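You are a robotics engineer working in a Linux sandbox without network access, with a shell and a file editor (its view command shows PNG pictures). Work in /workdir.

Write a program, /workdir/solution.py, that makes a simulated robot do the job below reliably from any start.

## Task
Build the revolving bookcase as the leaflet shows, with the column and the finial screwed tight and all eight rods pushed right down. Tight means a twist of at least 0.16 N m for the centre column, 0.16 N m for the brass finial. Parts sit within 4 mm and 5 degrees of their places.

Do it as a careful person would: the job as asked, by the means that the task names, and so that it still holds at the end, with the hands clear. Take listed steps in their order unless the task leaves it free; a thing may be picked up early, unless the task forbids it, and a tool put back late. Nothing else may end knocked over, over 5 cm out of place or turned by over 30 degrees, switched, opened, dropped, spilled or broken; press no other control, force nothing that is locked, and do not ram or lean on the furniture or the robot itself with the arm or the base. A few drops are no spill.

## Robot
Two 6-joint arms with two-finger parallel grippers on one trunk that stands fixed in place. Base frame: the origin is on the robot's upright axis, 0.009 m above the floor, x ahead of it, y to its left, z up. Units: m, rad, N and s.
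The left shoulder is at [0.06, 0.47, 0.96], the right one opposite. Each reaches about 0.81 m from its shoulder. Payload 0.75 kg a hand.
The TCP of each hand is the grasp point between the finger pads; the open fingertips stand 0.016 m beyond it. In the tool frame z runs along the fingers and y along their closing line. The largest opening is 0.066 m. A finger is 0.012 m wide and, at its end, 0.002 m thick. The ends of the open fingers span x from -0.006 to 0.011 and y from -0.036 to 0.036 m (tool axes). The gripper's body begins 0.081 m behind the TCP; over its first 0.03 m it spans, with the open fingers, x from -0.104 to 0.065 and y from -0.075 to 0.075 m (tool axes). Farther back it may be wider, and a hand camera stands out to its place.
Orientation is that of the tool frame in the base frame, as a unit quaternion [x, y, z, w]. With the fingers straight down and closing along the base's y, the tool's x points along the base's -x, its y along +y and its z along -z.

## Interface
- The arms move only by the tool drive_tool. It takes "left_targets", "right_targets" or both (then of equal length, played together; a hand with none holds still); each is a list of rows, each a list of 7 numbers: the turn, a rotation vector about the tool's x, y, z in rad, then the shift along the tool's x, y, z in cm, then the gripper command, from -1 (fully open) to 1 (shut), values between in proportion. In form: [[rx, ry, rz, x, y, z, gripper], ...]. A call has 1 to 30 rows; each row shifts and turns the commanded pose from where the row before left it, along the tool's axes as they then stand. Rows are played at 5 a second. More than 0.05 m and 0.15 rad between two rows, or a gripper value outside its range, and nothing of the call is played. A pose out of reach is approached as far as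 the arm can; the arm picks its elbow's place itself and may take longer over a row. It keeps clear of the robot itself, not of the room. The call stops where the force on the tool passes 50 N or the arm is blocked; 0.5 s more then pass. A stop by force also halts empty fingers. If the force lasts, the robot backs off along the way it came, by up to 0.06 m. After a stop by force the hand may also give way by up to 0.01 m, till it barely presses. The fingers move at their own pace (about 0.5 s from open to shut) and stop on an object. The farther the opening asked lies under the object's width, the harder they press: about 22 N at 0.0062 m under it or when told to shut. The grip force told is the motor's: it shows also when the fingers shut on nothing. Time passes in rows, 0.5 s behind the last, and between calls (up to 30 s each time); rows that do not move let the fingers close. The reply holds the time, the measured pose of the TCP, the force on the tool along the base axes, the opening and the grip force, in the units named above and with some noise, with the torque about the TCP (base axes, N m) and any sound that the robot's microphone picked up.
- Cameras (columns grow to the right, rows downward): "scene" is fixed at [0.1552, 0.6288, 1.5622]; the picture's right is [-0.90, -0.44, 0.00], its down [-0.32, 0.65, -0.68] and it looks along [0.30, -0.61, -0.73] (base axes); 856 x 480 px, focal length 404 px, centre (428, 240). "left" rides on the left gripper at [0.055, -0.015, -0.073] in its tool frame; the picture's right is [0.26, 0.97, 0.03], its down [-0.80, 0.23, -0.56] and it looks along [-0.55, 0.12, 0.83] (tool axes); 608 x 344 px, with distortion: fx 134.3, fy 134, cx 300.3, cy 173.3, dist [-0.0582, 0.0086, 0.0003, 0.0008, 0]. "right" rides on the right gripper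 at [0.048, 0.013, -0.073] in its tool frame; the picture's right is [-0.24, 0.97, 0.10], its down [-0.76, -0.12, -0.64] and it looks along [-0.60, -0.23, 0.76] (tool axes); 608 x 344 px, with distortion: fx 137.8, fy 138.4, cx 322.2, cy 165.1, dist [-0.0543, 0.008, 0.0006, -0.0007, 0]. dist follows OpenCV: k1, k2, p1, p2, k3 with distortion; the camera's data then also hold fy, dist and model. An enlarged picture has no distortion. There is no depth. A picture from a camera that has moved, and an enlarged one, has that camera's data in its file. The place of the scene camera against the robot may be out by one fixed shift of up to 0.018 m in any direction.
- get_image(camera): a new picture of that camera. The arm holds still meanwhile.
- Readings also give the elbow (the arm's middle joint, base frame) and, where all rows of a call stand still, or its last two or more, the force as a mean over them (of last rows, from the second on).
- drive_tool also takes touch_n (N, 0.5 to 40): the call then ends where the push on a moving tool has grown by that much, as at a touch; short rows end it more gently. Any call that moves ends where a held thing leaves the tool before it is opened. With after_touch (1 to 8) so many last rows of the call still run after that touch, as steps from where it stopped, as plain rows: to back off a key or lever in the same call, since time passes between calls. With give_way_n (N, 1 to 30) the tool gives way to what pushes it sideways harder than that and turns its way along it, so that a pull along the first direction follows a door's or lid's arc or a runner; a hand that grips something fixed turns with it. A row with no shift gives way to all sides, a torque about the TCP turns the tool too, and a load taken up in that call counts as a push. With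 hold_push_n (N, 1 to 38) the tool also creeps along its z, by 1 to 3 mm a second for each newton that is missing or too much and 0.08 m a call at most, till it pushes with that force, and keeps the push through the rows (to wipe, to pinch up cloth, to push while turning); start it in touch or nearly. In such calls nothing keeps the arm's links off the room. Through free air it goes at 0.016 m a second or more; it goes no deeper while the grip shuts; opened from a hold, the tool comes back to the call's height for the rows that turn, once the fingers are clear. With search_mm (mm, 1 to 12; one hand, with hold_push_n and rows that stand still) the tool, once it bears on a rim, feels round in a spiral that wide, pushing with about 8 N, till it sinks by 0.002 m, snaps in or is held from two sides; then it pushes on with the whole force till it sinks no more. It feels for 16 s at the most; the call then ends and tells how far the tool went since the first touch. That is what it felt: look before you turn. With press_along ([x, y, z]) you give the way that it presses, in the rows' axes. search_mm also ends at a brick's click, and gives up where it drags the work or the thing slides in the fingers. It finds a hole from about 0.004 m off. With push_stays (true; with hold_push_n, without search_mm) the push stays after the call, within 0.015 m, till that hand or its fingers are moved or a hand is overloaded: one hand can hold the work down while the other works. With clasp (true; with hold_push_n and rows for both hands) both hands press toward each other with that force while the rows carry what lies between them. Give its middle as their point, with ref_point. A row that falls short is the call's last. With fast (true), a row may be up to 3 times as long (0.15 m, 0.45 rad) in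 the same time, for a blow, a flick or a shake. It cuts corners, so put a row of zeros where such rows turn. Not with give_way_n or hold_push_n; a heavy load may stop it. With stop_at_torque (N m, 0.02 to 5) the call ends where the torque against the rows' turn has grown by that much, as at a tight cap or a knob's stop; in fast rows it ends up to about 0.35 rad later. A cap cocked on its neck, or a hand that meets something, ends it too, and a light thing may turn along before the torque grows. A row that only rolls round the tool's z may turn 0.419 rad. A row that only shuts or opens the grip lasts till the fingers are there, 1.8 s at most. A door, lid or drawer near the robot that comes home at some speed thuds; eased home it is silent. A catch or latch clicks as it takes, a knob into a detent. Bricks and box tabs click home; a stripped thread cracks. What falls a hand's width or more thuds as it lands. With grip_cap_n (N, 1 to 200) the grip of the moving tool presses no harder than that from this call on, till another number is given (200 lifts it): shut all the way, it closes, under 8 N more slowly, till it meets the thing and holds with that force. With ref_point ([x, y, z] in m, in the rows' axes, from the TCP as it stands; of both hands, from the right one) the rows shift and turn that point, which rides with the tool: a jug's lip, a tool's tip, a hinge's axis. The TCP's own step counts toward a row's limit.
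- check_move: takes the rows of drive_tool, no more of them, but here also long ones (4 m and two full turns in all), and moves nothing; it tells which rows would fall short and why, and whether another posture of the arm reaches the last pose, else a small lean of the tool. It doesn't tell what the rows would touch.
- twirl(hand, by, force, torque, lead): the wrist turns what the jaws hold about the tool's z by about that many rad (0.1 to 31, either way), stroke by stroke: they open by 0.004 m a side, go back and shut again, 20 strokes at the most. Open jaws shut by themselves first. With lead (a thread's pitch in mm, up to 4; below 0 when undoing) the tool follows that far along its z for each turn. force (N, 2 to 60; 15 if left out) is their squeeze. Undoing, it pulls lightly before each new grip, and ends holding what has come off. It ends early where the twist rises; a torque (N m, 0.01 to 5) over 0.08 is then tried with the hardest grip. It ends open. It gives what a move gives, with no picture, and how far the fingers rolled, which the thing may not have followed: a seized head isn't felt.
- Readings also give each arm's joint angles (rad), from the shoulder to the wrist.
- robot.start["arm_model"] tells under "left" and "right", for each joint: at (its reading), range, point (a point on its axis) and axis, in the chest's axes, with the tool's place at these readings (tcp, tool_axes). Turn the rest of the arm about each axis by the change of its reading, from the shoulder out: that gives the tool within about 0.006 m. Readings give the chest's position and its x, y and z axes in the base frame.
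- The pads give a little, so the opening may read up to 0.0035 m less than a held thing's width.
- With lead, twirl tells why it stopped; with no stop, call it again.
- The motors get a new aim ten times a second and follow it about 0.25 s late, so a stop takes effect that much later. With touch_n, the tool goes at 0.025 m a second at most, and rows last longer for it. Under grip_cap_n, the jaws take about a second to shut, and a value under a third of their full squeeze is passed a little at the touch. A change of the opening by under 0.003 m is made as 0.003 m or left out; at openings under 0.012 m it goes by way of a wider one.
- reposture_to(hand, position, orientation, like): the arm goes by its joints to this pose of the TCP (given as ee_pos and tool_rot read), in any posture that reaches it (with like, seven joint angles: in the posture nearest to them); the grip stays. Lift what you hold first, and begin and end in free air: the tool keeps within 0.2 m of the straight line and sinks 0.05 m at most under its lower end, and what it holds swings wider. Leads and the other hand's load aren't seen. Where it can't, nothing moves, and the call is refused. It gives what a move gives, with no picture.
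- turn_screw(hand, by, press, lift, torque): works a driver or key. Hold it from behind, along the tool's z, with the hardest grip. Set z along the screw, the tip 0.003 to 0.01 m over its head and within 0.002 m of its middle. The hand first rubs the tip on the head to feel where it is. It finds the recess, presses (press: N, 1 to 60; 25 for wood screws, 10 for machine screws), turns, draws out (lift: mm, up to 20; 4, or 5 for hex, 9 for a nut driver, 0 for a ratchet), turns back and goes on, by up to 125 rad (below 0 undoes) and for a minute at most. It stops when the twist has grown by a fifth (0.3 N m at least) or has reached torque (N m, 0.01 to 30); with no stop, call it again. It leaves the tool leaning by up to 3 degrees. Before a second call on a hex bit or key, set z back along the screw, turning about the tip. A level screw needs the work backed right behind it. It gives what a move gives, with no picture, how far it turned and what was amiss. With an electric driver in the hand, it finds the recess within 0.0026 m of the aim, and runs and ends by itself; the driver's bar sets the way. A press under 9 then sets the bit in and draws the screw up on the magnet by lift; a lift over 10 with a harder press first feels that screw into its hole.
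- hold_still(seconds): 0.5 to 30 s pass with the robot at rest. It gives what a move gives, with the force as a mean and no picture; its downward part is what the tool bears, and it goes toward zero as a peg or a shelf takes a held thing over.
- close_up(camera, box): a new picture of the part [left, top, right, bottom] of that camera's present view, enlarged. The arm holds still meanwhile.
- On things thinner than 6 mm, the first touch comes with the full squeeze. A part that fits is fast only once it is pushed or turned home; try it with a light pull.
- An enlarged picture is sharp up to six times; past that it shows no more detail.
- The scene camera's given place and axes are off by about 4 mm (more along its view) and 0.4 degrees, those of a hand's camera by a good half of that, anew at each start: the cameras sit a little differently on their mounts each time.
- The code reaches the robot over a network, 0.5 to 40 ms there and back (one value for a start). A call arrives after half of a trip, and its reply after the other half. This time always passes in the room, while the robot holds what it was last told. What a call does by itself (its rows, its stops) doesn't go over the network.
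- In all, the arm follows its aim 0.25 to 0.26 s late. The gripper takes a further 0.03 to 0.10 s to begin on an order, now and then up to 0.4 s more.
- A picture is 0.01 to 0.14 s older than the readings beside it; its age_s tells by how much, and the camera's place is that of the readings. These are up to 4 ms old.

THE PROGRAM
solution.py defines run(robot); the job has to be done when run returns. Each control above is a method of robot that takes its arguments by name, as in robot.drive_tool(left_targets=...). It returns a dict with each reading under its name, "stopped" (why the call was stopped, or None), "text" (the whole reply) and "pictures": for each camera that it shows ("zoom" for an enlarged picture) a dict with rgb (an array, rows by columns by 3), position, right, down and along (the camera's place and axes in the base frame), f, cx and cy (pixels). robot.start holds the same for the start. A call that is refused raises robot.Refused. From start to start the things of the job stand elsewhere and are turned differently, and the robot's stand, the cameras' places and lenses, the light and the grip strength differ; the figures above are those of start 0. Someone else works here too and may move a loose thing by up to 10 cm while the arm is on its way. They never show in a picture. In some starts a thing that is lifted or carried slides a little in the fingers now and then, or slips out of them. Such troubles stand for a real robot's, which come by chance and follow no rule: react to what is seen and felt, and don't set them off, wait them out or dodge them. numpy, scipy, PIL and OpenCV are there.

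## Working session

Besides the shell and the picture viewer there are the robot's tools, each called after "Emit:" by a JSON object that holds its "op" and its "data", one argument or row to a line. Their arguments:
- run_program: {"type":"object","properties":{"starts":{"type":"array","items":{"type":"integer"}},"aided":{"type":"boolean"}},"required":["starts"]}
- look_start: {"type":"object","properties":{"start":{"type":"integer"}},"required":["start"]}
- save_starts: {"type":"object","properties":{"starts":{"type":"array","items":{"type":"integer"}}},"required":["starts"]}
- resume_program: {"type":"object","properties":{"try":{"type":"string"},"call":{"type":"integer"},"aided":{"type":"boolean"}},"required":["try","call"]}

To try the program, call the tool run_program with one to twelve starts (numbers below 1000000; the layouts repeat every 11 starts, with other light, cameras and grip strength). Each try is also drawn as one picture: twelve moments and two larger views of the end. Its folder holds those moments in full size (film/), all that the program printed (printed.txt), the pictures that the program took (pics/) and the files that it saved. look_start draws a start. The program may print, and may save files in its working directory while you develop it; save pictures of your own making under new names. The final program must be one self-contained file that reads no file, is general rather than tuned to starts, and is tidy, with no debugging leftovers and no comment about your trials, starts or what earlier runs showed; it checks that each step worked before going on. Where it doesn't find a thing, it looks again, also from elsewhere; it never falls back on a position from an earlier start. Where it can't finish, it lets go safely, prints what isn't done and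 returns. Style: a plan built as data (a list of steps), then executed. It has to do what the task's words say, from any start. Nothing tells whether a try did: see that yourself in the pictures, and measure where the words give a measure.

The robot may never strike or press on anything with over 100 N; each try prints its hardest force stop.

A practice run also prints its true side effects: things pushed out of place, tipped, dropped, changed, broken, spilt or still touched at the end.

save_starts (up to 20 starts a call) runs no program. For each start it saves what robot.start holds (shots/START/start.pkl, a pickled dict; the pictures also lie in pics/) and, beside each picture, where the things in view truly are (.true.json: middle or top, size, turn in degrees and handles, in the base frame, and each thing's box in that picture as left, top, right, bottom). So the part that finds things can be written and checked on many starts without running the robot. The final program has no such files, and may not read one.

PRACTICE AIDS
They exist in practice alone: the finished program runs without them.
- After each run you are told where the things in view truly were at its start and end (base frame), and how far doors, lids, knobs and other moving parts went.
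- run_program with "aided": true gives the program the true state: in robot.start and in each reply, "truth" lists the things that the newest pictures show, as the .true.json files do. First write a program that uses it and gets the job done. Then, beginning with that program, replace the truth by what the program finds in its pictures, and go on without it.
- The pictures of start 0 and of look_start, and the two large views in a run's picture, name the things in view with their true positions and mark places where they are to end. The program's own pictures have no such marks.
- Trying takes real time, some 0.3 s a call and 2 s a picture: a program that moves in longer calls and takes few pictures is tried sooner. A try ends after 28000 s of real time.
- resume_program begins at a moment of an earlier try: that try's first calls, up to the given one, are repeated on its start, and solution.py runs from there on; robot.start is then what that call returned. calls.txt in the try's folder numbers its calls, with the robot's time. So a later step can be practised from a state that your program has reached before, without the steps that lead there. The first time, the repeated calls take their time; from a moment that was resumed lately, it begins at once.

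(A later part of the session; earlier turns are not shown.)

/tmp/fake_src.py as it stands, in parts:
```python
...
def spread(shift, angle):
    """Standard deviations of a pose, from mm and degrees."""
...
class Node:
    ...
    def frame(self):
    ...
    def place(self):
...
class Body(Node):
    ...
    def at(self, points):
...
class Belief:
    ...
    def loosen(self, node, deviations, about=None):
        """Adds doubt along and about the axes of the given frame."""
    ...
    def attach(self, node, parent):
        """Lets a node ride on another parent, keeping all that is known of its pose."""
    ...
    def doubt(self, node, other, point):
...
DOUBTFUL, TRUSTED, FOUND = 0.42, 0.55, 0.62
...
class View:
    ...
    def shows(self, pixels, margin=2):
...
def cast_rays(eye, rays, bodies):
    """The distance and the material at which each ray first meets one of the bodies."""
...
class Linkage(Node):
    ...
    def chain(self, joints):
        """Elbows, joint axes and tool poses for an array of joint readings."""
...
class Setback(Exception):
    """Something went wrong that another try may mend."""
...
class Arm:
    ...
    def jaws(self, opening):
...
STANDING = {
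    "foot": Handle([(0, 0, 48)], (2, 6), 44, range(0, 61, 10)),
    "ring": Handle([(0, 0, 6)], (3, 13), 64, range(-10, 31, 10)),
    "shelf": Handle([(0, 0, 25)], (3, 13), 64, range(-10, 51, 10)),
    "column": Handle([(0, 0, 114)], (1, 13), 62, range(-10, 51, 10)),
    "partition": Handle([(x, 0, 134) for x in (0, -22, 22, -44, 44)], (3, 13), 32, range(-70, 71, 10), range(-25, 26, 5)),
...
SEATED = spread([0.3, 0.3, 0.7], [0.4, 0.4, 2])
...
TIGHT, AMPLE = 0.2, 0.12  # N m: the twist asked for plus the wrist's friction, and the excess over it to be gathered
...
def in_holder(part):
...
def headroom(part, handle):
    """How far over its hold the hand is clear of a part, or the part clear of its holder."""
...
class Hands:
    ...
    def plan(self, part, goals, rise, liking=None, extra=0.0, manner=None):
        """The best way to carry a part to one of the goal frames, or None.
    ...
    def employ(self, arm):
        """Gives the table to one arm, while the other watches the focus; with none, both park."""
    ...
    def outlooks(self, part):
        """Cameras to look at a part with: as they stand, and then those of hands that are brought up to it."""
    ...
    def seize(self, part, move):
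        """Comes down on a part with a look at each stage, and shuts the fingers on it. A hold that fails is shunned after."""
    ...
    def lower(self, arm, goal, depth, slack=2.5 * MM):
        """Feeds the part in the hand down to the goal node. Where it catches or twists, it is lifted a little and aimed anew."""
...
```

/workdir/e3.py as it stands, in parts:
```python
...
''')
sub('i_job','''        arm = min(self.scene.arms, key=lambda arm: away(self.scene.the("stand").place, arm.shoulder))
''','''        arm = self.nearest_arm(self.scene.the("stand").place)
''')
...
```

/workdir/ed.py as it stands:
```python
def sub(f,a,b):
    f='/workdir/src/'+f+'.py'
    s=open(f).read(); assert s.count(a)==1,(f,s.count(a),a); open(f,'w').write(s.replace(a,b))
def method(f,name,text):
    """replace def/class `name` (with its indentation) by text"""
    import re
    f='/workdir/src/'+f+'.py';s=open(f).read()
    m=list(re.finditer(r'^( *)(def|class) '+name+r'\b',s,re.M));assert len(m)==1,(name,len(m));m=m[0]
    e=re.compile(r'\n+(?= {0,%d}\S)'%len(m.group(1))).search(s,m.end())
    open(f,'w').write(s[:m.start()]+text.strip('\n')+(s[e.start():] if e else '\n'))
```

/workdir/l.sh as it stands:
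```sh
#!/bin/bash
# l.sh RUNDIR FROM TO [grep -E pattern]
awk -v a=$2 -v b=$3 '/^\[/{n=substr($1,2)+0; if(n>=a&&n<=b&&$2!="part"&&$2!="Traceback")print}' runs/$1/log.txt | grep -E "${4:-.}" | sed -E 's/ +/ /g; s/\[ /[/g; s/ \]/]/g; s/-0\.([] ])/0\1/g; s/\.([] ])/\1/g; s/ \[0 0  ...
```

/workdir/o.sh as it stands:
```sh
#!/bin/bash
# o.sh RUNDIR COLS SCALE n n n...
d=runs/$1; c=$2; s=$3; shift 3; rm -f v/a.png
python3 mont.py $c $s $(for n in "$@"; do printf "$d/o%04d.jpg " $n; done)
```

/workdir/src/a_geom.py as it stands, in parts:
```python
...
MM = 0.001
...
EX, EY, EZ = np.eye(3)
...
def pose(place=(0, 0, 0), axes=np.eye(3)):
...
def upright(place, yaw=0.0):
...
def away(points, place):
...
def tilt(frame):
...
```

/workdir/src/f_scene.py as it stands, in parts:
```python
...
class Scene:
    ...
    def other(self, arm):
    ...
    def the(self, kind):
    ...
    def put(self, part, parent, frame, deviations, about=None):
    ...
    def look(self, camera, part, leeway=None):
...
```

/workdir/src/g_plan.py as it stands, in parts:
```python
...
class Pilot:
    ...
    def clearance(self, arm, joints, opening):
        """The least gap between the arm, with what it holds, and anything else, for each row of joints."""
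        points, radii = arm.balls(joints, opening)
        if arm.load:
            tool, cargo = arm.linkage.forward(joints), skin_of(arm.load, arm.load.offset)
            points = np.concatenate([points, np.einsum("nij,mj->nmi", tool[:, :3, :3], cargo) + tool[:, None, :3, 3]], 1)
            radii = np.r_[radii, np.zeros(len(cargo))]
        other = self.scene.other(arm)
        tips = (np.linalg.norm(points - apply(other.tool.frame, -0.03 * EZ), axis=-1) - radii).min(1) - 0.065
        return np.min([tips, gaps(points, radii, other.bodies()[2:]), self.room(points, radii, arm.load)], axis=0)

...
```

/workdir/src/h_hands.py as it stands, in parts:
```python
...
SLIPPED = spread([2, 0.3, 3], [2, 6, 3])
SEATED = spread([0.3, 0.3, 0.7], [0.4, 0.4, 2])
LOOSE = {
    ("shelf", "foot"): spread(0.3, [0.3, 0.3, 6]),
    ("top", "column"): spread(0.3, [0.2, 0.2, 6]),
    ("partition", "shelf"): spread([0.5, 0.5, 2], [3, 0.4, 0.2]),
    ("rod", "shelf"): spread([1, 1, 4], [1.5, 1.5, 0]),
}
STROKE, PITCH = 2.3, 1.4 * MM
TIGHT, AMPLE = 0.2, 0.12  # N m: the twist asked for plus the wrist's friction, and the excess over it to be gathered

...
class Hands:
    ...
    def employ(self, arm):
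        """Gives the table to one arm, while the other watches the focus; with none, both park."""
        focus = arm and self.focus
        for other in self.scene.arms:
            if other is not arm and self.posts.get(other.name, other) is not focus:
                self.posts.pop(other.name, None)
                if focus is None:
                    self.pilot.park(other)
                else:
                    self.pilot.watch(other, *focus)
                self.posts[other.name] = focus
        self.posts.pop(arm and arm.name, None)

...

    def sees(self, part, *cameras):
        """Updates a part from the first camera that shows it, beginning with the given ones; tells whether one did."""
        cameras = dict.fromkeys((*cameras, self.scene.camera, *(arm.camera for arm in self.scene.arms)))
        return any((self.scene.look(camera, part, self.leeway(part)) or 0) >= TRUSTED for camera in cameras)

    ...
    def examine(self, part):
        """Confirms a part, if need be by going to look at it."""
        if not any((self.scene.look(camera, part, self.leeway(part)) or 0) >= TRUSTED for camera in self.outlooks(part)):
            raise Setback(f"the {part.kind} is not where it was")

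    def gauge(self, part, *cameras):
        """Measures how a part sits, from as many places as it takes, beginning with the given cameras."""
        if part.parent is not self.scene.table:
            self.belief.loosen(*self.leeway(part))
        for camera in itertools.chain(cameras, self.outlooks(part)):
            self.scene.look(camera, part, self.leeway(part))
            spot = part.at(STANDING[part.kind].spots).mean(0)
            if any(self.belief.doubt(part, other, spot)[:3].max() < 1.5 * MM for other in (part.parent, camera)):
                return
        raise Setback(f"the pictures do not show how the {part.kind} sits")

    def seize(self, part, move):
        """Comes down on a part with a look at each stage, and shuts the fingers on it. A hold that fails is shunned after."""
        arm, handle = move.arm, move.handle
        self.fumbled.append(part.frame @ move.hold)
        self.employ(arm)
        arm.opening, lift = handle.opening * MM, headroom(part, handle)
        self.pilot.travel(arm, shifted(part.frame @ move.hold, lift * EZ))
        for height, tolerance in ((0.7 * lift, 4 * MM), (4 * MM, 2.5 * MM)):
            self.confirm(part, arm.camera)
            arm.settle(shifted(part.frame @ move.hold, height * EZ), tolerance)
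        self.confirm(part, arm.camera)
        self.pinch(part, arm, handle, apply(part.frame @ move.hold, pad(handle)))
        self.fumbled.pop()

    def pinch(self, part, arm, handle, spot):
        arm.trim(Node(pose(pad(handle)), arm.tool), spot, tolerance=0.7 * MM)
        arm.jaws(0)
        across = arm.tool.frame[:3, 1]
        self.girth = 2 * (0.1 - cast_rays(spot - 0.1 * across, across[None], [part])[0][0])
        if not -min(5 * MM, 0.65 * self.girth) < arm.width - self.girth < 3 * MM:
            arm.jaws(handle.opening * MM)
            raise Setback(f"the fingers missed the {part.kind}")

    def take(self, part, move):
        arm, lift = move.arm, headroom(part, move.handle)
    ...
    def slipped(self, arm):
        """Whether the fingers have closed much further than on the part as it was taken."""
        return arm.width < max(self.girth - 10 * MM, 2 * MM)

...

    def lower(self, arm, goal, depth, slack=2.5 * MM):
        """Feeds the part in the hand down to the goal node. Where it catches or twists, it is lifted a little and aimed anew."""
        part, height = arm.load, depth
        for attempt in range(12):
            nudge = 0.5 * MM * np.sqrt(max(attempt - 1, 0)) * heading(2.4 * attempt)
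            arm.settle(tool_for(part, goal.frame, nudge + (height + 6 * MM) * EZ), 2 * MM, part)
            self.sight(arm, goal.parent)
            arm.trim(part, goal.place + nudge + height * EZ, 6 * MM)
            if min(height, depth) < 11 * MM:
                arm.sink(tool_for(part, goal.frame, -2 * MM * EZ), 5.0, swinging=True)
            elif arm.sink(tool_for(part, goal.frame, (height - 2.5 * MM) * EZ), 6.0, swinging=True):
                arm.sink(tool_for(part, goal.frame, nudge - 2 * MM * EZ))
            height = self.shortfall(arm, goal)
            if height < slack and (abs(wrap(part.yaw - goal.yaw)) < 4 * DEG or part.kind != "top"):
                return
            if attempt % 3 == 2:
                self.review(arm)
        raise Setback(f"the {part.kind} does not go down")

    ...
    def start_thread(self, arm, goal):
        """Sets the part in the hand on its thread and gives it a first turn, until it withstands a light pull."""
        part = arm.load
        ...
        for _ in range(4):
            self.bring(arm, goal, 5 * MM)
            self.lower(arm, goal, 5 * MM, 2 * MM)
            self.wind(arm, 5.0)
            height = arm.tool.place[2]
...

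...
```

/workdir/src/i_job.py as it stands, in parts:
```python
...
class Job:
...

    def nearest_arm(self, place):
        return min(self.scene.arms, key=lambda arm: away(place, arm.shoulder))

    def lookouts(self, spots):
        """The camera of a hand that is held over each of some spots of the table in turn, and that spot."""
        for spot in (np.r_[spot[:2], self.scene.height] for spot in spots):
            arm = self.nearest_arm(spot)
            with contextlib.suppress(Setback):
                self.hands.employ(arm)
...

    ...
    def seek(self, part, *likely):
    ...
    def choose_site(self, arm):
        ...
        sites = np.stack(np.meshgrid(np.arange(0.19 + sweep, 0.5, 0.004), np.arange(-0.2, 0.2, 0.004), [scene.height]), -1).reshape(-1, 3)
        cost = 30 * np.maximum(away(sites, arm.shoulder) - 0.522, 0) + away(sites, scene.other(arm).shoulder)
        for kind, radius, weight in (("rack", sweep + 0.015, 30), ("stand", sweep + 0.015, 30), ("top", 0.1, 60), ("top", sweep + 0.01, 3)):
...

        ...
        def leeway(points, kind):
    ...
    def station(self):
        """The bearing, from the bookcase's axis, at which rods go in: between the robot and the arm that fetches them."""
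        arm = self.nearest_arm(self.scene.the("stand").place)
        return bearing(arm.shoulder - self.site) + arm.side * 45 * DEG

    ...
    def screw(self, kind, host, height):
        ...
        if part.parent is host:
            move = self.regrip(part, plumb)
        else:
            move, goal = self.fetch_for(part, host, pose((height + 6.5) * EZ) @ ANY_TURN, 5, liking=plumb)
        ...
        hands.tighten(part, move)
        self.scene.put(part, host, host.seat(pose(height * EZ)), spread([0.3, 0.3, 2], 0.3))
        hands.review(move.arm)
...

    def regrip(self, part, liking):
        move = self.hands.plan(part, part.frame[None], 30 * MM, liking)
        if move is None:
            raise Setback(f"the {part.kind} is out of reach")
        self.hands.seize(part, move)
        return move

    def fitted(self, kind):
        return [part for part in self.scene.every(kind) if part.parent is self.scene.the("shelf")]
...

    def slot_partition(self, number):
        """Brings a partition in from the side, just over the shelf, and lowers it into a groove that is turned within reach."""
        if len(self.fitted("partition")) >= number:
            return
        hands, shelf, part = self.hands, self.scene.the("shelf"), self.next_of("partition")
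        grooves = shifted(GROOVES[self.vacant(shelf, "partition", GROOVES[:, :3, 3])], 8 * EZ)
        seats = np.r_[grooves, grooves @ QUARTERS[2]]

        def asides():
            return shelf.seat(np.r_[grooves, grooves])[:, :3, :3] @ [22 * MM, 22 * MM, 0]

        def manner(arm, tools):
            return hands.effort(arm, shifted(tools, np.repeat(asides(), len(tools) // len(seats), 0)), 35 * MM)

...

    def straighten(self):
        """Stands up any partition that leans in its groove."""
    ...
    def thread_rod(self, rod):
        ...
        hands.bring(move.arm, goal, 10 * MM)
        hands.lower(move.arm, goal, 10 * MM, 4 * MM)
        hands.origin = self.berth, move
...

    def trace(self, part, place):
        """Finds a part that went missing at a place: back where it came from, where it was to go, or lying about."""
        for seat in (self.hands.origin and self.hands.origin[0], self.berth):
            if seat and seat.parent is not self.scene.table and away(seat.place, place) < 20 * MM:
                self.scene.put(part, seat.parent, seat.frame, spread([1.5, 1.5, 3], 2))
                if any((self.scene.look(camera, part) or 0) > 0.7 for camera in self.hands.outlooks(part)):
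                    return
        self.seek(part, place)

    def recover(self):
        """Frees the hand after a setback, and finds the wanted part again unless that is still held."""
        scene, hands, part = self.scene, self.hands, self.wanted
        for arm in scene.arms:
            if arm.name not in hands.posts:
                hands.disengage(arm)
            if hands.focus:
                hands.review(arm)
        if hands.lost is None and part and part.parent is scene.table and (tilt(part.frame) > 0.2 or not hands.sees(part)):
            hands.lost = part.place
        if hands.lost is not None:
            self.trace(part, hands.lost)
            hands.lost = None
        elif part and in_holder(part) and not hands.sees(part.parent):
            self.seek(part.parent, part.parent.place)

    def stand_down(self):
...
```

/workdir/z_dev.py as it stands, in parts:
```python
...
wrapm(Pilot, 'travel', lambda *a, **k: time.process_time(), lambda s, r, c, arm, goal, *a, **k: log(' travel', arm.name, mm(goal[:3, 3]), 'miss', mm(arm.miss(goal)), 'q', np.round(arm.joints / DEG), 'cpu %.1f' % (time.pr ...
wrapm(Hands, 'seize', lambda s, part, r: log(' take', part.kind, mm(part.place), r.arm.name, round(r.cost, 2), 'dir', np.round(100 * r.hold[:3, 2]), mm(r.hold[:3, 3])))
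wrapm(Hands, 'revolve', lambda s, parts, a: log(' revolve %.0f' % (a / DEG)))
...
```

```bash
cd /workdir && cat > /tmp/e.py <<'EOF'
from ed import *
H,J='h_hands','i_job'
sub(H,'''    ("rod", "shelf"): spread''','''    ("partition", "column"): spread([3, 0.7, 2.5], [3, 2, 0.4]),
    ("rod", "shelf"): spread''')
sub(H,'''SEATED = spread([0.3, 0.3, 0.7], [0.4, 0.4, 2])
''','''SEATED = spread([0.3, 0.3, 0.7], [0.4, 0.4, 2])
SHAKEN = spread([1.2, 0.7, 0.3], [3, 1, 0])
''')
sub(H,'TIGHT, AMPLE = 0.2, 0.12 ','TIGHT, AMPLE = 0.2, 0.075 ')
method(H,'gauge','''
    def gauge(self, part, *cameras):
        """Measures how a part sits, from as many places as it takes, beginning with the given cameras."""
        if part.parent is not self.scene.table:
            self.belief.loosen(*self.leeway(part))
        sightings = 0
        for camera in itertools.chain(cameras, self.outlooks(part)):
            sightings += self.shows(camera, part) and camera not in cameras
            spots = part.at(STANDING[part.kind].spots)
            if any(max(self.belief.doubt(part, other, spot)[:3].max() for spot in spots) < 1.5 * MM for other in (part.parent, camera)):
                return
        if sightings < 3:
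            raise Setback(f"the pictures do not show how the {part.kind} sits")
''')
sub(H,'''    def sees(self, part, *cameras):''','''    def shows(self, camera, part):
        """Updates a part from a new picture; tells whether it was there."""
        return (self.scene.look(camera, part, self.leeway(part)) or 0) >= TRUSTED

    def sees(self, part, *cameras):''')
sub(H,'''        return any((self.scene.look(camera, part, self.leeway(part)) or 0) >= TRUSTED for camera in cameras)''','''        return any(self.shows(camera, part) for camera in cameras)''')
sub(H,'''        if not any((self.scene.look(camera, part, self.leeway(part)) or 0) >= TRUSTED for camera in self.outlooks(part)):''','''        if not any(self.shows(camera, part) for camera in self.outlooks(part)):''')
sub(H,'''    def seize(self, part, move):''','''    def seize(self, part, move, lift=None):''')
sub(H,'''        arm.opening, lift = handle.opening * MM, headroom(part, handle)''','''        arm.opening, lift = handle.opening * MM, lift or headroom(part, handle)''')
sub(H,'''        self.girth = 2 * (0.1 - cast_rays(spot - 0.1 * across, across[None], [part])[0][0])
        if not -min(5 * MM, 0.65 * self.girth) < arm.width - self.girth < 3 * MM:
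            arm.jaws(handle.opening * MM)
            raise Setback(f"the fingers missed the {part.kind}")
''','''        girth = 2 * (0.1 - cast_rays(spot - 0.1 * across, across[None], [part])[0][0])
        if not -min(5 * MM, 0.65 * girth) < arm.width - girth < 3 * MM:
            arm.jaws(handle.opening * MM)
            raise Setback(f"the fingers missed the {part.kind}")
        self.girth = arm.width
''')
sub(H,'''        return arm.width < max(self.girth - 10 * MM, 2 * MM)''','''        return arm.width < max(self.girth - 9 * MM, self.girth / 2)''')
sub(H,'''    def lower(self, arm, goal, depth, slack=2.5 * MM):''','''    def lower(self, arm, goal, depth, slack=2.5 * MM, lenience=0.0):''')
sub(H,'''            if height < slack and (''','''            if height < slack + attempt * lenience and (''')
sub(H,'''self.lower(arm, goal, 5 * MM, 2 * MM)''','''self.lower(arm, goal, 5 * MM, 2 * MM, lenience=0.3 * MM)''')
sub(H,'''                if focus is None:
''','''                if focus is None or other.load:
''')
sub(J,'''hands.lower(move.arm, goal, 10 * MM, 4 * MM)''','''hands.lower(move.arm, goal, 10 * MM, slack=0.0)''')
sub(J,'''            arm = self.nearest_arm(spot)
''','''            arm = min(self.scene.arms, key=lambda arm: (arm.load is not None, away(spot, arm.shoulder)))
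''')
sub(J,'''    def nearest_arm(self, place):
        return min(self.scene.arms, key=lambda arm: away(place, arm.shoulder))

''','')
sub(J,'''        arm = self.nearest_arm(self.scene.the("stand").place)
''','''        arm = min(self.scene.arms, key=lambda arm: away(self.scene.the("stand").place, arm.shoulder))
''')
sub(J,'''            if arm.load:
                move = arm.load is part''','''            if arm.load:
                self.hands.employ(arm)
                move = arm.load is part''')
sub(J,'''        cost = 30 * np.maximum(away(sites, arm.shoulder) - 0.522, 0) + away''','''        reach = 0.522 - 0.5 * max(scene.height + 0.22 * self.belief.size - 0.955, 0)
        cost = 30 * np.maximum(away(sites, arm.shoulder) - reach, 0) + away''')
sub(J,'''            move = self.regrip(part, plumb)
''','''            move = hands.origin[1]
            hands.seize(part, move, 25 * MM)
''')
sub(J,'''self.scene.put(part, host, host.seat(pose(height * EZ)), spread''','''self.scene.put(part, host, upright(host.at(height * EZ), part.yaw), spread''')
sub(J,'''    def regrip(self, part, liking):
        move = self.hands.plan(part, part.frame[None], 30 * MM, liking)
        if move is None:
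            raise Setback(f"the {part.kind} is out of reach")
        self.hands.seize(part, move)
        return move

''','')
sub(J,'''    def slot_partition(self, number):
        """Brings a partition in from the side, just over the shelf, and lowers it into a groove that is turned within reach."""
        if len(self.fitted("partition")) >= number:
            return
''','''    def place_partition(self):
        """Brings a partition in from the side, just over the shelf, and lowers it into a groove that is turned within reach."""
''')
sub(J,'''    def straighten(self):''','''    def slot_partition(self, number):
        """Until both its ends are seen to be down in the groove, a partition counts as merely resting against the column."""
        if len(self.fitted("partition")) < number:
            self.place_partition()
        part, groove = self.wanted, self.berth
        self.belief.attach(part, self.scene.the("column"))
        self.hands.gauge(part)
        if part.at([(-60, 0, 0), (60, 0, 0)])[:, 2].max() > groove.place[2] + 3.5 * MM:
            raise Setback("a partition is not right down")
        self.scene.put(part, groove.parent, groove.frame, SEATED)

    def straighten(self):''')
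method(J,'trace','''
    def trace(self, part, place):
        """Finds a part that went missing at a place: back where it came from, where it was to go, or lying about."""
        for seat in (self.hands.origin and self.hands.origin[0], self.berth):
            if seat and seat.parent is not self.scene.table and away(seat.place, place) < 20 * MM:
                self.scene.put(part, seat.parent, seat.frame, DROPPED)
                for camera in self.hands.outlooks(part):
                    if (self.scene.look(camera, part) or 0) > 0.7:
                        return
                    self.scene.put(part, seat.parent, seat.frame, DROPPED)
        self.seek(part, place)

    def locate(self, holder):
        """Finds a holder again, and allows for what stands in it having been shaken."""
        for part in self.scene.parts:
            if part.parent is holder:
                self.belief.loosen(part, SHAKEN)
        if not self.hands.sees(holder):
            self.seek(holder, holder.place)
''')
sub(H,'''SHAKEN = ''','''DROPPED = spread([1.5, 1.5, 3], [3, 2, 1])
SHAKEN = ''')
sub(J,'''        if hands.lost is None and part and part.parent is scene.table and (tilt(part.frame) > 0.2 or not hands.sees(part)):
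            hands.lost = part.place
''','''        if part is None:
            return
        loose = part.parent is scene.table or part.kind == "partition" and part.parent is scene.the("column")
        if hands.lost is None and loose and (tilt(part.frame) > 0.2 or not hands.sees(part)):
            hands.lost = part.place
''')
sub(J,'''        elif part and in_holder(part) and not hands.sees(part.parent):
            self.seek(part.parent, part.parent.place)
''','''        elif in_holder(part):
            self.locate(part.parent)
            hands.sees(part)
        elif self.berth and in_holder(self.berth):
            self.locate(self.berth.parent)
''')
EOF
PYTHONPATH=/workdir python3 /tmp/e.py && grep -n "def at" -A3 src/b_*.py; grep -n "def upright" -A3 src/a_geom.py; sed -i "s/wrapm(Hands, 'seize', lambda s, part, r: /wrapm(Hands, 'seize', lambda s, part, r, *a: /" z_dev.py; cat fake.py; (cd runs/042_start1006; echo ck07* ck08* ck09*); (cd runs/042_start1001; echo ck06* ck07* ck09* ck10*);(cd runs/042_start1010; echo ck18*)
```

```text
src/b_tree.py:69:    def at(self, points):
src/b_tree.py-70-        return apply(self.frame, np.asarray(points, float) * self.size * MM)
src/b_tree.py-71-
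src/b_tree.py-72-    def local(self, points):
--
src/b_tree.py:151:    def attach(self, node, parent):
src/b_tree.py-152-        """Lets a node ride on another parent, keeping all that is known of its pose."""
src/b_tree.py-153-        frame, point = node.frame, node.place
src/b_tree.py-154-        change = np.eye(len(self.covariance))
42:def upright(place, yaw=0.0):
43-    return pose(place, turn(EZ * yaw))
44-
45-
"""fake.py CK... : plays the plan from a checkpoint on an ideal robot without pictures (planner test)"""
import sys,glob,os
src=''.join(open(f).read() for f in sorted(glob.glob('/workdir/src/*.py')))+open('/workdir/z_dev.py').read()
open('/tmp/fake_src.py','w').write(src)
exec(compile(src,'/tmp/fake_src.py','exec'),globals())
PLAY[:]=1e-6; STRICT=0
class Fake:
    class Refused(Exception): pass
    def __init__(s,job): s.job=job;s.F={a.name:a.nominal.forward(a.joints) for a in job.scene.arms};s.w={'left':.066,'right':.066};s.t=0
    def drive_tool(s,**k):
        for h in s.F:
            for r in k.get(h+'_targets',[]):
                s.F[h]=s.F[h]@pose(np.array(r[3:6])/100,turn(r[:3]));s.w[h]=(1-r[6])*.033 or D.width;s.t+=.2
        s.t+=.5;o=dict(stopped=None,text='',time=s.t)
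        for h,F in s.F.items(): o.update({h+'_ee_pos':F[:3,3],h+'_tool_rot':Rotation.from_matrix(F[:3,:3]).as_quat(),h+'_gripper_width':s.w[h],h+'_ft_force':[0,0,0],h+'_wrist_torque':[0,0,0]})
        return o
D.width=0
wrapm(Hands,'pinch',lambda s,part,arm,handle,spot:setattr(D,'width',2*(0.1-cast_rays(spot-0.1*arm.tool.frame[:3,1],arm.tool.frame[None,:3,1],[part])[0][0])))
def blind():
    Scene.view=lambda *a,**k:None
    Scene.observe=lambda *a,**k:0.9
if os.path.exists('/workdir/fake_extra.py'): exec(open('/workdir/fake_extra.py').read())
if __name__=='__main__':
  blind()
  for ck in sys.argv[1:]:
    first,D.calls,job=Upk(open('/workdir/'+ck,'rb')).load()
    d='/tmp/fake/'+ck.split('/')[-2];os.makedirs(d,exist_ok=True);os.chdir(d);D.log=open('log.txt','w')
    upgrade(job);first+=ck.startswith('ck/')
    for a in job.scene.arms: a.aim=a.joints
    D.robot=Fake(job);t=time.process_time()
    try:
        for i,s in list(enumerate(PLAN))[first:]: traced(i,s).action(job,*s.arguments)
        print(ck,'ok',D.calls,'cpu %.0f'%(time.process_time()-t),mm(job.site))
    except (Exception, Abort) as e:
        print(ck,i,s.title,repr(e),job.site is not None and mm(job.site));log(traceback.format_exc())
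        if not isinstance(e,Abort): print(traceback.format_exc()[-900:]);break
    state(job)
ck0745.pkl ck0769.pkl ck0777.pkl ck0786.pkl ck0794.pkl ck0803.pkl ck0811.pkl ck0819.pkl ck0827.pkl ck0834.pkl ck0842.pkl ck0912.pkl ck0939.pkl
ck0640.pkl ck0652.pkl ck0711.pkl ck0995.pkl ck1001.pkl
ck1860.pkl ck1871.pkl ck1882.pkl ck1893.pkl
```

```bash
cd /workdir && python3 build.py ck=runs/042_start1006/ck0912.pkl first=11 last=15 loose=6
```

```text
(no output)
```

Emit:
{"op": "resume_program", "data": {
  "try": "042_start1006",
  "call": 912
}}

```text
start 1006: the program ran to its end; ended at 1768 s after 233 calls; force stops 0; side effects: none; picture: runs/043_start1006/film.png
truly, at the start (base frame, m): bookcase foot middle [0.541, -0.154, 0.789], turned -99.0 degrees; bearing ring middle [0.383, -0.139, 0.751], turned -19.0 degrees; grooved shelf middle [0.367, 0.204, 0.766], turned -79.0 degrees; partition middle [0.597, 0.195, 0.83], turned -109.0 degrees; partition middle [0.641, 0.18, 0.83], turned -109.0 degrees; partition middle [0.553, 0.068, 0.83], turned -109.0 degrees; partition middle [0.597, 0.053, 0.83], turned -109.0 degrees; top board middle [0.391, -0.406, 0.76], turned -84.0 degrees; gallery rod middle [0.558, -0.291, 0.843], turned -96.0 degrees; gallery rod middle [0.602, -0.296, 0.843], turned -96.0 degrees; gallery rod middle [0.556, -0.338, 0.843], turned -96.0 degrees; gallery rod middle [0.597, -0.345, 0.843], turned -96.0 degrees; gallery rod middle [0.551, -0.389, 0.843], turned -96.0 degrees; gallery rod middle [0.592, -0.392, 0.843], turned -96.0 degrees; gallery rod middle [0.546, -0.434, 0.843], turned -96.0 degrees; gallery rod middle [0.588, -0.438, 0.843], turned -96.0 degrees
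truly, at the end (base frame, m): bookcase foot middle [0.346, 0.029, 0.789], turned -104.0 degrees; bearing ring middle [0.346, 0.029, 0.776], turned -164.0 degrees; grooved shelf middle [0.346, 0.029, 0.8], turned 65.0 degrees; partition middle [0.395, 0.033, 0.866], turned 155.0 degrees; partition middle [0.297, 0.025, 0.866], turned -25.0 degrees; partition middle [0.35, -0.02, 0.866], turned 65.0 degrees; partition middle [0.342, 0.079, 0.866], turned -116.0 degrees; top board middle [0.346, 0.029, 0.959], turned -115.0 degrees; gallery rod middle [0.558, -0.291, 0.843], turned -96.0 degrees; gallery rod middle [0.602, -0.297, 0.843], turned -96.0 degrees; gallery rod middle [0.556, -0.338, 0.843], turned -96.0 degrees; gallery rod middle [0.597, -0.345, 0.843], turned -96.0 degrees; gallery rod middle [0.551, -0.389, 0.843], turned -96.0 degrees; gallery rod middle [0.592, -0.392, 0.843], turned -96.0 degrees; gallery rod middle [0.22, -0.016, 0.881], turned -16.0 degrees; gallery rod middle [0.588, -0.438, 0.843], turned -96.0 degrees
partition 4 in its groove: a partition is not right down
The bookcase is built.
```

```bash
cd /workdir && ./l.sh 043_start1006 912 1000 | grep -v "obs .* shelf" | cut -c1-130 | head -60; python3 build.py ck=runs/042_start1006/ck0769.pkl rec last=13 loose=6
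```

```text
[912] STEP 11 partition 4 in its groove t 0 cpu 1
[913] obs left partition .30 (.30 n126 s2.8) (.50 n110 s3.0)
[914] obs scene partition .87 (.87 n107 s1.6) [1.7 2.3 1.6] [.7 -.8 1]
[915] obs right partition hidden (.00 n0 s.0)
[917] travel left [255.8 162.5 1062.5] miss [1.4 -1.7 -3.5] q [-66 -18 113 14 54 -11] cpu .0
[918] obs left partition .93 (.93 n205 s4.7) [2.1 3.5 3] [3.4 -1.6 -.9]
[918] gauged partition [-1.3 57.2 -28.9] tilt 4.8
[918] SETBACK a partition is not right down slot_partition <- act
[920] jaws left 65.8 moved [-.2 -.2 .1] F [.2 -.2 .3]
[921] glide left [254.9 164.1 1115.7] miss [.5 1.6 4.2] [-.7 -.4 .1] F [-1.1 1.8 -1.8] w 65.8 
[926] obs scene partition .91 (.91 n107 s.4) [-.1 -.2 -.1] [0 0 .1]
[926] STEP 11 partition 4 in its groove t 1489 cpu 2
[926] take partition [342.3 88 791.3] left .43 dir [0 0 -100] [18.2 0 142.3]
[927] travel left [344.2 94 985.5] miss [-.3 .8 1.7] q [-55 24 71 2 84 62] cpu .0
[928] obs left partition .96 (.96 n136 s1.3) [-.2 .6 -.1] [.2 .1 -.1]
[929] glide left [344.2 94.2 970.2] miss [-.5 1 -.4] [0 0 .2] F [2.7 -3.9 .6] w 31.8 
[930] obs left partition .93 (.93 n137 s.9) [0 .2 -.1] [.1 0 0]
[931] glide left [344.3 94.2 938.5] miss [.2 .7 -.9] [.1 0 -.2] F [.2 -.4 1.2] w 31.8 
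[932] obs left partition .92 (.92 n123 s.7) [0 0 -.1]
[933] trim 1 off [-.1 -.7 .8]
[934] jaws left 6.9 moved [.1 0 0] F [.1 -.3 1.3]
[935] glide left [344.3 93.4 986.2] miss [.8 -.7 4.3] [-.3 0 .1] F [0 -.4 -2.9] w 6.9 
[936] obs left partition .83 (.83 n64 s.7) [.2 -.3 -.3] [0 -.2 .2]
[937] obs scene partition .99 (.99 n86 s.9) [-.1 .1 -.3]
[938] obs right partition .97 (.97 n45 s1.0) [.2 .2 -.1] [.1 0 0]
[939] travel left [336.3 128.2 961.1] miss [0 .4 .3] q [-51 17 86 -3 74 67] cpu .0
[943] obs left partition .89 (.89 n66 s.4) [-.2 -.1 0] [0 .1 0]
[944] obs scene partition .97 (.97 n122 s.4) [-.1 0 0]
[945] obs right partition .96 (.96 n29 s.7) [.1 .1 -.1] [.1 0 0]
[946] glide left [336.4 128.4 953.1] miss [.3 -.3 -1.9] [0 0 .1] F [-.1 -.2 .5] w 6.9 
[947] glide left [346.5 98.9 945.1] miss [.1 -1.4 .3] [-.1 .1 0] F [-2.5 3.4 -1.7] w 6.9 
[951] obs left partition .89 (.89 n66 s.4) [-.2 0 0] [0 .1 0]
[952] obs scene partition 1.00 (1.00 n65 s.4) [0 0 .1]
[953] obs right partition 1.00 (1.00 n15 s.6)
[957] trim 4 off [1.8 -2.1 7.5]
[964] sink False {'swinging': True} miss [1.4 -3.8 -.3] push -1 [-1, 0, 1, 0, 1, 2, 4] F [.4 2.1 4.3]
[966] obs left partition .82 (.82 n48 s1.7) [-.7 -1.9 .1] [-.8 .3 .2]
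[967] obs scene partition .96 (.96 n46 s.6) [0 0 .1]
[968] obs right partition hidden (.00 n0 s.0)
[968] shortfall -1.5
[968] release at [-2.4 2.1 -.8] tilt 1.8
[970] trim 2 off [1.1 -.2 .4]
[972] jaws left 31.9 moved [-.1 -.2 .1] F [.5 -.4 -.2]
[973] glide left [347.6 98.2 980.4] miss [.7 .4 2.2] [-.3 -.2 .1] F [.2 -.5 -1.8] w 31.9 
[976] obs left partition .96 (.96 n88 s.5) [.6 .8 -.6] [0 0 -.1]
[977] obs scene partition .90 (.90 n107 s.6) [0 0 -.4]
[977] gauged partition [-4 52.1 -34.7] tilt .2
[977] STEP 12 partitions upright t 1543 cpu 4
[978] obs left partition .95 (.95 n94 s.9) [.3 .5 -.6] [-.1 0 -.1]
[978] gauged partition [25.6 -44.9 7.4] tilt .1
[979] obs right partition .94 (.94 n113 s.6) [0 -.1 -.6] [0 .2 -.1]
[979] gauged partition [-25.7 44.6 6.7] tilt .2
[980] obs left partition .80 (.80 n35 s.7) [0 -.1 .5] [1.9 -.8 0]
[981] obs scene partition .98 (.98 n225 s2.1) [0 .4 -3] [1.5 -.9 0]
[981] gauged partition [44.6 25.6 4.9] tilt 3.8
[982] obs left partition .88 (.88 n65 s1.4) [-.4 .1 0] [-.5 -.5 .4]
[983] obs scene partition .94 (.94 n239 s2.5) [.2 .1 -.9] [.3 .1 -.2]
[983] gauged partition [-44.3 -25.7 7] tilt .4
[983] right [292 29.7 783.7] left 3.03 dir [71 -29 -64] [60.2 0 92.7] q [-85 19 117 72 42 -114]
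[985] travel left [196.2 75.3 914.9] miss [-.1 .2 -2.2] q [-91 9 123 68 46 -114] cpu .0
```

Emit:
{"op": "resume_program", "data": {
  "try": "042_start1006",
  "call": 769
}}

```text
start 1006: the program ran to its end; ended at 1414 s after 93 calls; force stops 0; side effects: none; picture: runs/044_start1006/film.png
truly, at the start (base frame, m): bookcase foot middle [0.541, -0.154, 0.789], turned -99.0 degrees; bearing ring middle [0.383, -0.139, 0.751], turned -19.0 degrees; grooved shelf middle [0.367, 0.204, 0.766], turned -79.0 degrees; partition middle [0.597, 0.195, 0.83], turned -109.0 degrees; partition middle [0.641, 0.18, 0.83], turned -109.0 degrees; partition middle [0.553, 0.068, 0.83], turned -109.0 degrees; partition middle [0.597, 0.053, 0.83], turned -109.0 degrees; top board middle [0.391, -0.406, 0.76], turned -84.0 degrees; gallery rod middle [0.558, -0.291, 0.843], turned -96.0 degrees; gallery rod middle [0.602, -0.296, 0.843], turned -96.0 degrees; gallery rod middle [0.556, -0.338, 0.843], turned -96.0 degrees; gallery rod middle [0.597, -0.345, 0.843], turned -96.0 degrees; gallery rod middle [0.551, -0.389, 0.843], turned -96.0 degrees; gallery rod middle [0.592, -0.392, 0.843], turned -96.0 degrees; gallery rod middle [0.546, -0.434, 0.843], turned -96.0 degrees; gallery rod middle [0.588, -0.438, 0.843], turned -96.0 degrees
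truly, at the end (base frame, m): bookcase foot middle [0.346, 0.03, 0.789], turned -104.0 degrees; bearing ring middle [0.346, 0.03, 0.776], turned -165.0 degrees; grooved shelf middle [0.346, 0.03, 0.8], turned 64.0 degrees; partition middle [0.395, 0.034, 0.866], turned 154.0 degrees; partition middle [0.296, 0.027, 0.866], turned -25.0 degrees; partition middle [0.349, -0.019, 0.866], turned 65.0 degrees; partition middle [0.342, 0.08, 0.866], turned -116.0 degrees; top board middle [0.391, -0.406, 0.76], turned -84.0 degrees; gallery rod middle [0.558, -0.291, 0.843], turned -96.0 degrees; gallery rod middle [0.602, -0.296, 0.843], turned -96.0 degrees; gallery rod middle [0.556, -0.338, 0.843], turned -96.0 degrees; gallery rod middle [0.597, -0.345, 0.843], turned -96.0 degrees; gallery rod middle [0.551, -0.389, 0.843], turned -96.0 degrees; gallery rod middle [0.592, -0.392, 0.843], turned -96.0 degrees; gallery rod middle [0.546, -0.434, 0.843], turned -96.0 degrees; gallery rod middle [0.588, -0.438, 0.843], turned -96.0 degrees
partition 4 in its groove: resumed
partition 4 in its groove: a pose is out of reach
The bookcase is built.
```

```bash
cd /workdir && ./l.sh 044_start1006 769 810 | grep -v "obs .* shelf" | cut -c1-130 | head -40; python3 build.py ck=runs/042_start1001/ck0652.pkl rec last=12 loose=6
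```

```text
[771] jaws left 53.9 moved [-.6 -.3 -3.8] F [3.1 -1.5 .6]
[772] glide left [601.3 111.5 982.7] miss [.1 .6 5.4] [-.4 -.9 -.1] F [.8 -.4 -1.5] w 53.9 
[777] obs scene rack .61 (.02 n328 s.6) (.61 n350 s3.4) [21.3 -12.6 -.1] [0 0 7.1]
[778] obs scene partition .97 (.97 n236 s2.4) [.5 1.8 .4] [-1 -3.4 -.1]
[778] STEP 11 partition 4 in its groove t 1294 cpu 2
[778] take partition [628.8 46 750.1] left 3.71 dir [-75 -17 -63] [29.1 2.3 139.9]
[781] travel left [623.3 77.5 939.3] miss [.5 .6 -3.3] q [-23 61 26 -50 66 84] cpu .0
[782] obs left partition .88 (.05 n139 s1.8) (.88 n147 s3.8) [10.9 3.5 -1.2] [.4 0 .6]
[782] SETBACK a pose is out of reach follow <- glide <- settle <- seize <- take <- fetch <- fetch_for <- place_partition <- slot_p
[784] jaws left 53.9 moved [.4 .1 2.3] F [-3.8 1.5 -.8]
[785] glide left [618.9 116.4 976.9] miss [.5 -.4 7.6] [-.2 -.8 .2] F [7.6 -3.1 -.6] w 53.9 
[790] obs scene rack .67 (.22 n335 s3.4) (.67 n337 s2.8) [-9.1 -.9 -.2] [0 0 -.4]
[791] obs scene partition .91 (.91 n239 s.8) [.4 .4 .1] [0 -.2 0]
[791] STEP 11 partition 4 in its groove t 1320 cpu 3
[791] take partition [630.4 49 748.9] left 3.97 dir [-75 -17 -63] [33 2.3 135.3]
[793] travel left [625.4 83.3 933.7] miss [1.9 -.6 .1] q [-23 60 28 -50 66 -95] cpu .0
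[794] obs left partition .93 (.23 n67 s.4) (.93 n93 s2.8) [8.4 2.4 -.2] [0 .1 .2]
[795] glide left [633.8 85.6 918.5] miss [-.2 -.1 -3.8] [0 .3 0] F [-5.6 2.1 -.1] w 31.9 
[796] obs left partition .85 (.00 n66 s.1) (.85 n62 s1.4) [4.2 1.1 0] [0 0 .2]
[797] glide left [637.9 86.8 887.5] miss [-3 0 -16.7] [.4 1.4 .2] F [-3 1 2] w 31.9 
[798] glide left [637.9 86.8 887.5] miss [-1.5 .6 -3.6] [.2 .6 -.1] F [-2.9 1 -.1] w 31.9 
[799] obs left partition .97 (.97 n61 s1.9) [-.5 -.1 0] [0 0 -.1]
[807] trim 8 off [-.1 -.9 -1]
[808] jaws left 7.0 moved [.4 -.3 2.9] F [.3 -.6 -1]
[809] glide left [634.7 113 935.3] miss [4 -3 9.5] [-.4 -1 0] F [6.5 -2.3 -1.8] w 6.9 
[810] glide left [634.7 113 935.3] miss [1.2 .5 -1.6] [-.1 -.1 .1] F [.2 .1 -2.6] w 6.9 
```

Emit:
{"op": "resume_program", "data": {
  "try": "042_start1001",
  "call": 652
}}

```text
start 1001: the program ran to its end; ended at 1385 s after 220 calls; force stops 0; side effects: none; picture: runs/045_start1001/film.png
truly, at the start (base frame, m): bookcase foot middle [0.53, -0.109, 0.774], turned 161.0 degrees; bearing ring middle [0.274, -0.015, 0.735], turned -139.0 degrees; grooved shelf middle [0.351, 0.274, 0.75], turned -85.0 degrees; partition middle [0.539, 0.309, 0.815], turned -80.0 degrees; partition middle [0.585, 0.318, 0.815], turned -80.0 degrees; partition middle [0.563, 0.175, 0.815], turned -80.0 degrees; partition middle [0.609, 0.183, 0.815], turned -80.0 degrees; top board middle [0.333, -0.352, 0.744], turned -92.0 degrees; gallery rod middle [0.514, -0.269, 0.828], turned -77.0 degrees; gallery rod middle [0.558, -0.259, 0.828], turned -77.0 degrees; gallery rod middle [0.525, -0.316, 0.828], turned -77.0 degrees; gallery rod middle [0.569, -0.306, 0.828], turned -77.0 degrees;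 gallery rod middle [0.537, -0.364, 0.828], turned -77.0 degrees; gallery rod middle [0.58, -0.354, 0.828], turned -77.0 degrees; gallery rod middle [0.548, -0.412, 0.828], turned -77.0 degrees; gallery rod middle [0.591, -0.401, 0.828], turned -77.0 degrees
truly, at the end (base frame, m): bookcase foot middle [0.343, 0.025, 0.774], turned 162.0 degrees; bearing ring middle [0.343, 0.025, 0.761], turned -152.0 degrees; grooved shelf middle [0.343, 0.026, 0.785], turned 67.0 degrees; partition middle [0.337, 0.075, 0.852], turned -113.0 degrees; partition middle [0.393, 0.032, 0.852], turned 157.0 degrees; partition middle [0.354, -0.027, 0.852], turned 67.0 degrees; partition middle [0.653, 0.253, 0.809], turned 108.0 degrees; top board middle [0.333, -0.352, 0.744], turned -92.0 degrees; gallery rod middle [0.514, -0.269, 0.828], turned -77.0 degrees; gallery rod middle [0.558, -0.259, 0.828], turned -77.0 degrees; gallery rod middle [0.525, -0.316, 0.828], turned -77.0 degrees; gallery rod middle [0.569, -0.306, 0.828], turned -77.0 degrees; gallery rod middle [0.537, -0.364, 0.828], turned -77.0 degrees; gallery rod middle [0.58, -0.354, 0.828], turned -77.0 degrees; gallery rod middle [0.548, -0.412, 0.828], turned -77.0 degrees; gallery rod middle [0.591, -0.401, 0.828], turned -77.0 degrees
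partition 3 in its groove: resumed
partition 4 in its groove: the fingers missed the partition
partition 4 in its groove: the partition is not where it was
partition 4 in its groove: the partition is not where it was
partition 4 in its groove: the partition is not where it was
partition 4 in its groove: the partition is not where it was
partition 4 in its groove: the partition is not where it was
FAILED Abort('the partition is not where it was')
```

```bash
cd /workdir && ./l.sh 045_start1001 652 830 | grep -v "obs .* shelf" | cut -c1-130 | awk 'NR<=34 || NR>70' | head -100; ./o.sh 044_start1006 3 0.7 777 790 794
```

```text
[654] jaws left 21.8 moved F [3.1 -1.8 .8]
[655] glide left [555 187.4 970.4] miss [-.3 -1.1 .9] [-.3 -.2 .1] F [-5.6 3.7 -1.8] w 21.8 
[660] obs left partition .45 (.45 n80 s2.5)
[661] obs scene partition .54 (.63 n233 s3.5)
[662] obs right partition .95 (.95 n133 s3.0) [3.8 -2.4 .5] [-.8 3.8 .1]
[662] STEP 10 partition 3 in its groove t 1116 cpu 1
[662] take partition [567 179.1 736.9] left 3.85 dir [0 -26 -97] [3 3.4 143]
[663] travel left [572.8 183.4 929.8] miss [.7 .6 6.3] q [-31 48 41 5 83 -131] cpu .0
[664] obs left partition .89 (.89 n115 s1.9) [1.1 2.3 -.3] [-.2 .1 .1]
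[665] glide left [574 186.2 914.5] miss [-.4 -.8 .4] [-.1 -.2 0] F [5.6 -3.5 .7] w 31.8 
[666] obs left partition .92 (.92 n109 s1.3) [.3 .3 -.1] [.1 -.1 0]
[667] glide left [574.1 186.3 883.4] miss [.5 .1 -1.1] [.1 -.1 .2] F [.5 -.1 .9] w 31.8 
[668] obs left partition .83 (.83 n110 s1.2) [.1 0 -.1] [0 -.1 0]
[670] trim 2 off [.3 -.3 1.3]
[671] jaws left 7.8 moved [-.4 -.9 -.1] F [.7 -.9 3.6]
[672] glide left [573.9 185 930.5] miss [4.3 -2.4 11.7] [-.4 -.9 0] F [.3 -.4 -4.9] w 7.4 
[673] glide left [573.9 185 930.5] miss [2 -2 3.4] [-.3 -.5 0] F [2.5 -1.3 -3.6] w 7.4 
[674] obs left partition .85 (.85 n60 s.7) [5.6 1.1 .9] [.5 -2.5 .1]
[675] obs scene partition .63 (.63 n250 s1.6) (.61 n250 s.5) [.2 1.2 .1] [.7 0 -.1]
[676] obs right partition .71 (.71 n172 s1.4) (.70 n171 s.3) [-.1 .4 -.2] [.2 0 .1]
[678] travel left [423.8 47.7 949.3] miss [-1.1 -.8 -4.1] q [-48 48 35 -4 97 -23] cpu .2
[682] obs left partition .93 (.53 n69 s1.1) (.93 n72 s1.0) [5.4 -5.6 -.1] [-2.5 -2.7 -.3]
[683] obs scene partition .96 (.96 n172 s1.8) [1.1 -.6 .8] [-.2 -.3 .1]
[684] obs right partition .89 (.89 n153 s1.6) [-.2 0 -.4] [0 .1 0]
[685] glide left [424.8 47 941.3] miss [-3 .6 -1.6] [.3 .6 0] F [-2 2.6 -1] w 7.0 
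[686] glide left [424.8 47 941.3] miss [-.9 -.6 .1] [-.1 .1 -.2] F [-.5 .6 -.7] w 7.0 
[687] glide left [395.9 35.6 933.3] miss [.6 -.1 3.8] [-.3 -.3 .2] F [5.5 -6.6 -.1] w 7.0 
[688] glide left [395.9 35.6 933.3] miss [-.9 -1.3 1.8] [-.2 .3 -.3] F [4.3 -5.2 -.2] w 7.0 
[692] obs left partition .85 (.85 n56 s.6) [-.2 -.2 0] [-.1 .1 -.1]
[693] obs scene partition .99 (.99 n92 s.9) [.5 -.3 .1] [-.1 -.2 0]
[694] obs right partition .88 (.74 n102 s1.2) (.88 n101 s1.0) [-.1 1.9 -.4] [.8 -.2 2.3]
[705] trim 11 off [1.9 -1.8 7.9]
[711] sink True {'swinging': True} miss [2.7 -4.2 -.4] push -1 [0, -2, -2, 1, 2, 5] F [-1.9 3.5 5]
[713] obs left partition .80 (.80 n33 s1.9) [-.2 -.8 .2] [-.5 .3 -1.9]
[758] trim 0 off [-.7 -.2 .7]
[759] jaws left .0 moved [-1.1 .1 -1.3] F [-.4 .3 .5]
[760] jaws left 31.8 moved [0 -.2 .1] F [.9 -.5 1.1]
[760] SETBACK the fingers missed the partition pinch <- seize <- take <- fetch <- fetch_for <- place_partition <- slot_partition <
[762] jaws left 54.0 moved F [-1.4 .4 -.4]
[763] glide left [611.3 207.2 930.9] miss [.5 .4 1.9] [-.1 -.2 -.4] F [-6.6 2.3 -1.2] w 54.0 
[768] obs scene rack .00 (.00 n238 s.0) (.01 n248 s.4)
[769] obs left rack .00 (.00 n62 s.0) (.01 n100 s1.5)
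[770] obs right rack .02 (.02 n183 s.1) (.01 n176 s.6)
[771] travel left [490.3 264.8 1097.7] miss [1.5 -.6 -1.6] q [-26 25 47 -1 105 -36] cpu .0
[773] search rack
[775] travel left [80.9 230.9 1020] miss [0 .7 -.6] q [-85 -22 119 -1 82 1] cpu .0
[777] travel right [80.9 -230.9 1020] miss [-.7 .7 4.7] q [85 -23 122 1 83 1] cpu .0
[779] search rack
[786] search rack ('.65', array([186.8, 382.4, 731.2]), 87, 0, .976)
[786] obs scene rack .88 (.88 n47 s.4) [1.9 -.1 0] [0 0 1.6]
[787] obs scene partition .39 (.39 n187 s2.0) (.40 n183 s1.4)
[788] obs left partition .00 (.00 n61 s.0) (.00 n61 s.0)
[789] obs right partition .00 (.00 n73 s.0) (.00 n73 s.0)
[789] STEP 11 partition 4 in its groove t 1284 cpu 11
[789] take partition [210.3 313.7 735.7] left .74 dir [17 0 -98] [16.2 0 142.8]
[791] travel right [476.4 -272.5 1004] miss [2.2 -.8 11] q [2 37 75 66 107 -97] cpu .0
[792] travel left [211.1 329.9 928.4] miss [.9 -1.5 3.3] q [-49 -17 135 4 70 41] cpu .0
[793] obs left partition .49 (.49 n65 s.8) (.42 n46 s.7)
[794] obs scene partition .32 (.32 n138 s.9) (.20 n139 s1.0)
[795] obs right partition hidden (.00 n0 s.0)
[795] SETBACK the partition is not where it was confirm <- seize <- take <- fetch <- fetch_for <- place_partition <- slot_partitio
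[797] jaws left 54.0 moved [-.4 -.3 0] F [.5 -.5 -.2]
[798] glide left [210.1 331.2 975.2] miss [.2 -1.8 -1.6] [.5 .4 -.3] F [0 -.3 -2.1] w 54.0 
[803] obs scene rack .88 (.88 n53 s.0)
[804] obs scene partition .38 (.38 n183 s.9) (.41 n186 s1.3)
[805] obs left partition .48 (.48 n70 s.7) (.42 n53 s.7)
[806] obs right partition hidden (.00 n0 s.0)
[806] STEP 11 partition 4 in its groove t 1307 cpu 13
[806] take partition [210.4 313.7 735.7] left .77 dir [17 0 -98] [-20.7 0 143.8]
[808] travel left [210.1 293 929.5] miss [-.1 .7 1.9] q [-54 -11 129 4 71 -144] cpu .0
[809] obs left partition .32 (.32 n94 s1.6) (.36 n92 s1.3)
[810] obs scene partition .34 (.34 n169 s.8) (.38 n169 s1.2)
[811] obs right partition hidden (.00 n0 s.0)
[811] SETBACK the partition is not where it was confirm <- seize <- take <- fetch <- fetch_for <- place_partition <- slot_partitio
[813] jaws left 54.0 moved [-.2 -.1 0] F [0 0 -1.4]
[814] glide left [210 293 978] miss [-.5 0 -4.5] [.6 .5 -.1] F [.1 0 -2.3] w 54.0 
[817] obs shelf out of sight
[818] obs scene rack .89 (.89 n53 s.0)
[819] obs scene partition .40 (.40 n185 s1.9) (.40 n183 s1.4)
[820] obs left partition .39 (.39 n120 s1.5) (.37 n105 s1.1)
[821] obs right partition hidden (.00 n0 s.0)
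[821] STEP 11 partition 4 in its groove t 1325 cpu 14
[821] take partition [210.4 313.7 735.7] left 1.01 dir [50 0 -87] [-30.5 0 140.2]
[823] travel left [209.9 283.2 925.9] miss [0 1.1 1.7] q [-62 3 119 11 85 26] cpu .0
[824] obs left partition .54 (.54 n71 s.8) (.51 n85 s.5)
[825] obs scene partition .35 (.35 n177 s1.4) (.38 n177 s1.4)
[826] obs right partition hidden (.00 n0 s.0)
[826] SETBACK the partition is not where it was confirm <- seize <- take <- fetch <- fetch_for <- place_partition <- slot_partitio
[828] jaws left 54.0 moved [0 .1 0] F [.3 -1.5 -.7]
[829] glide left [209.9 282.2 974.2] miss [0 -.4 -2.7] [.3 .4 -.4] F [-.2 -.3 -2.1] w 54.0 
```

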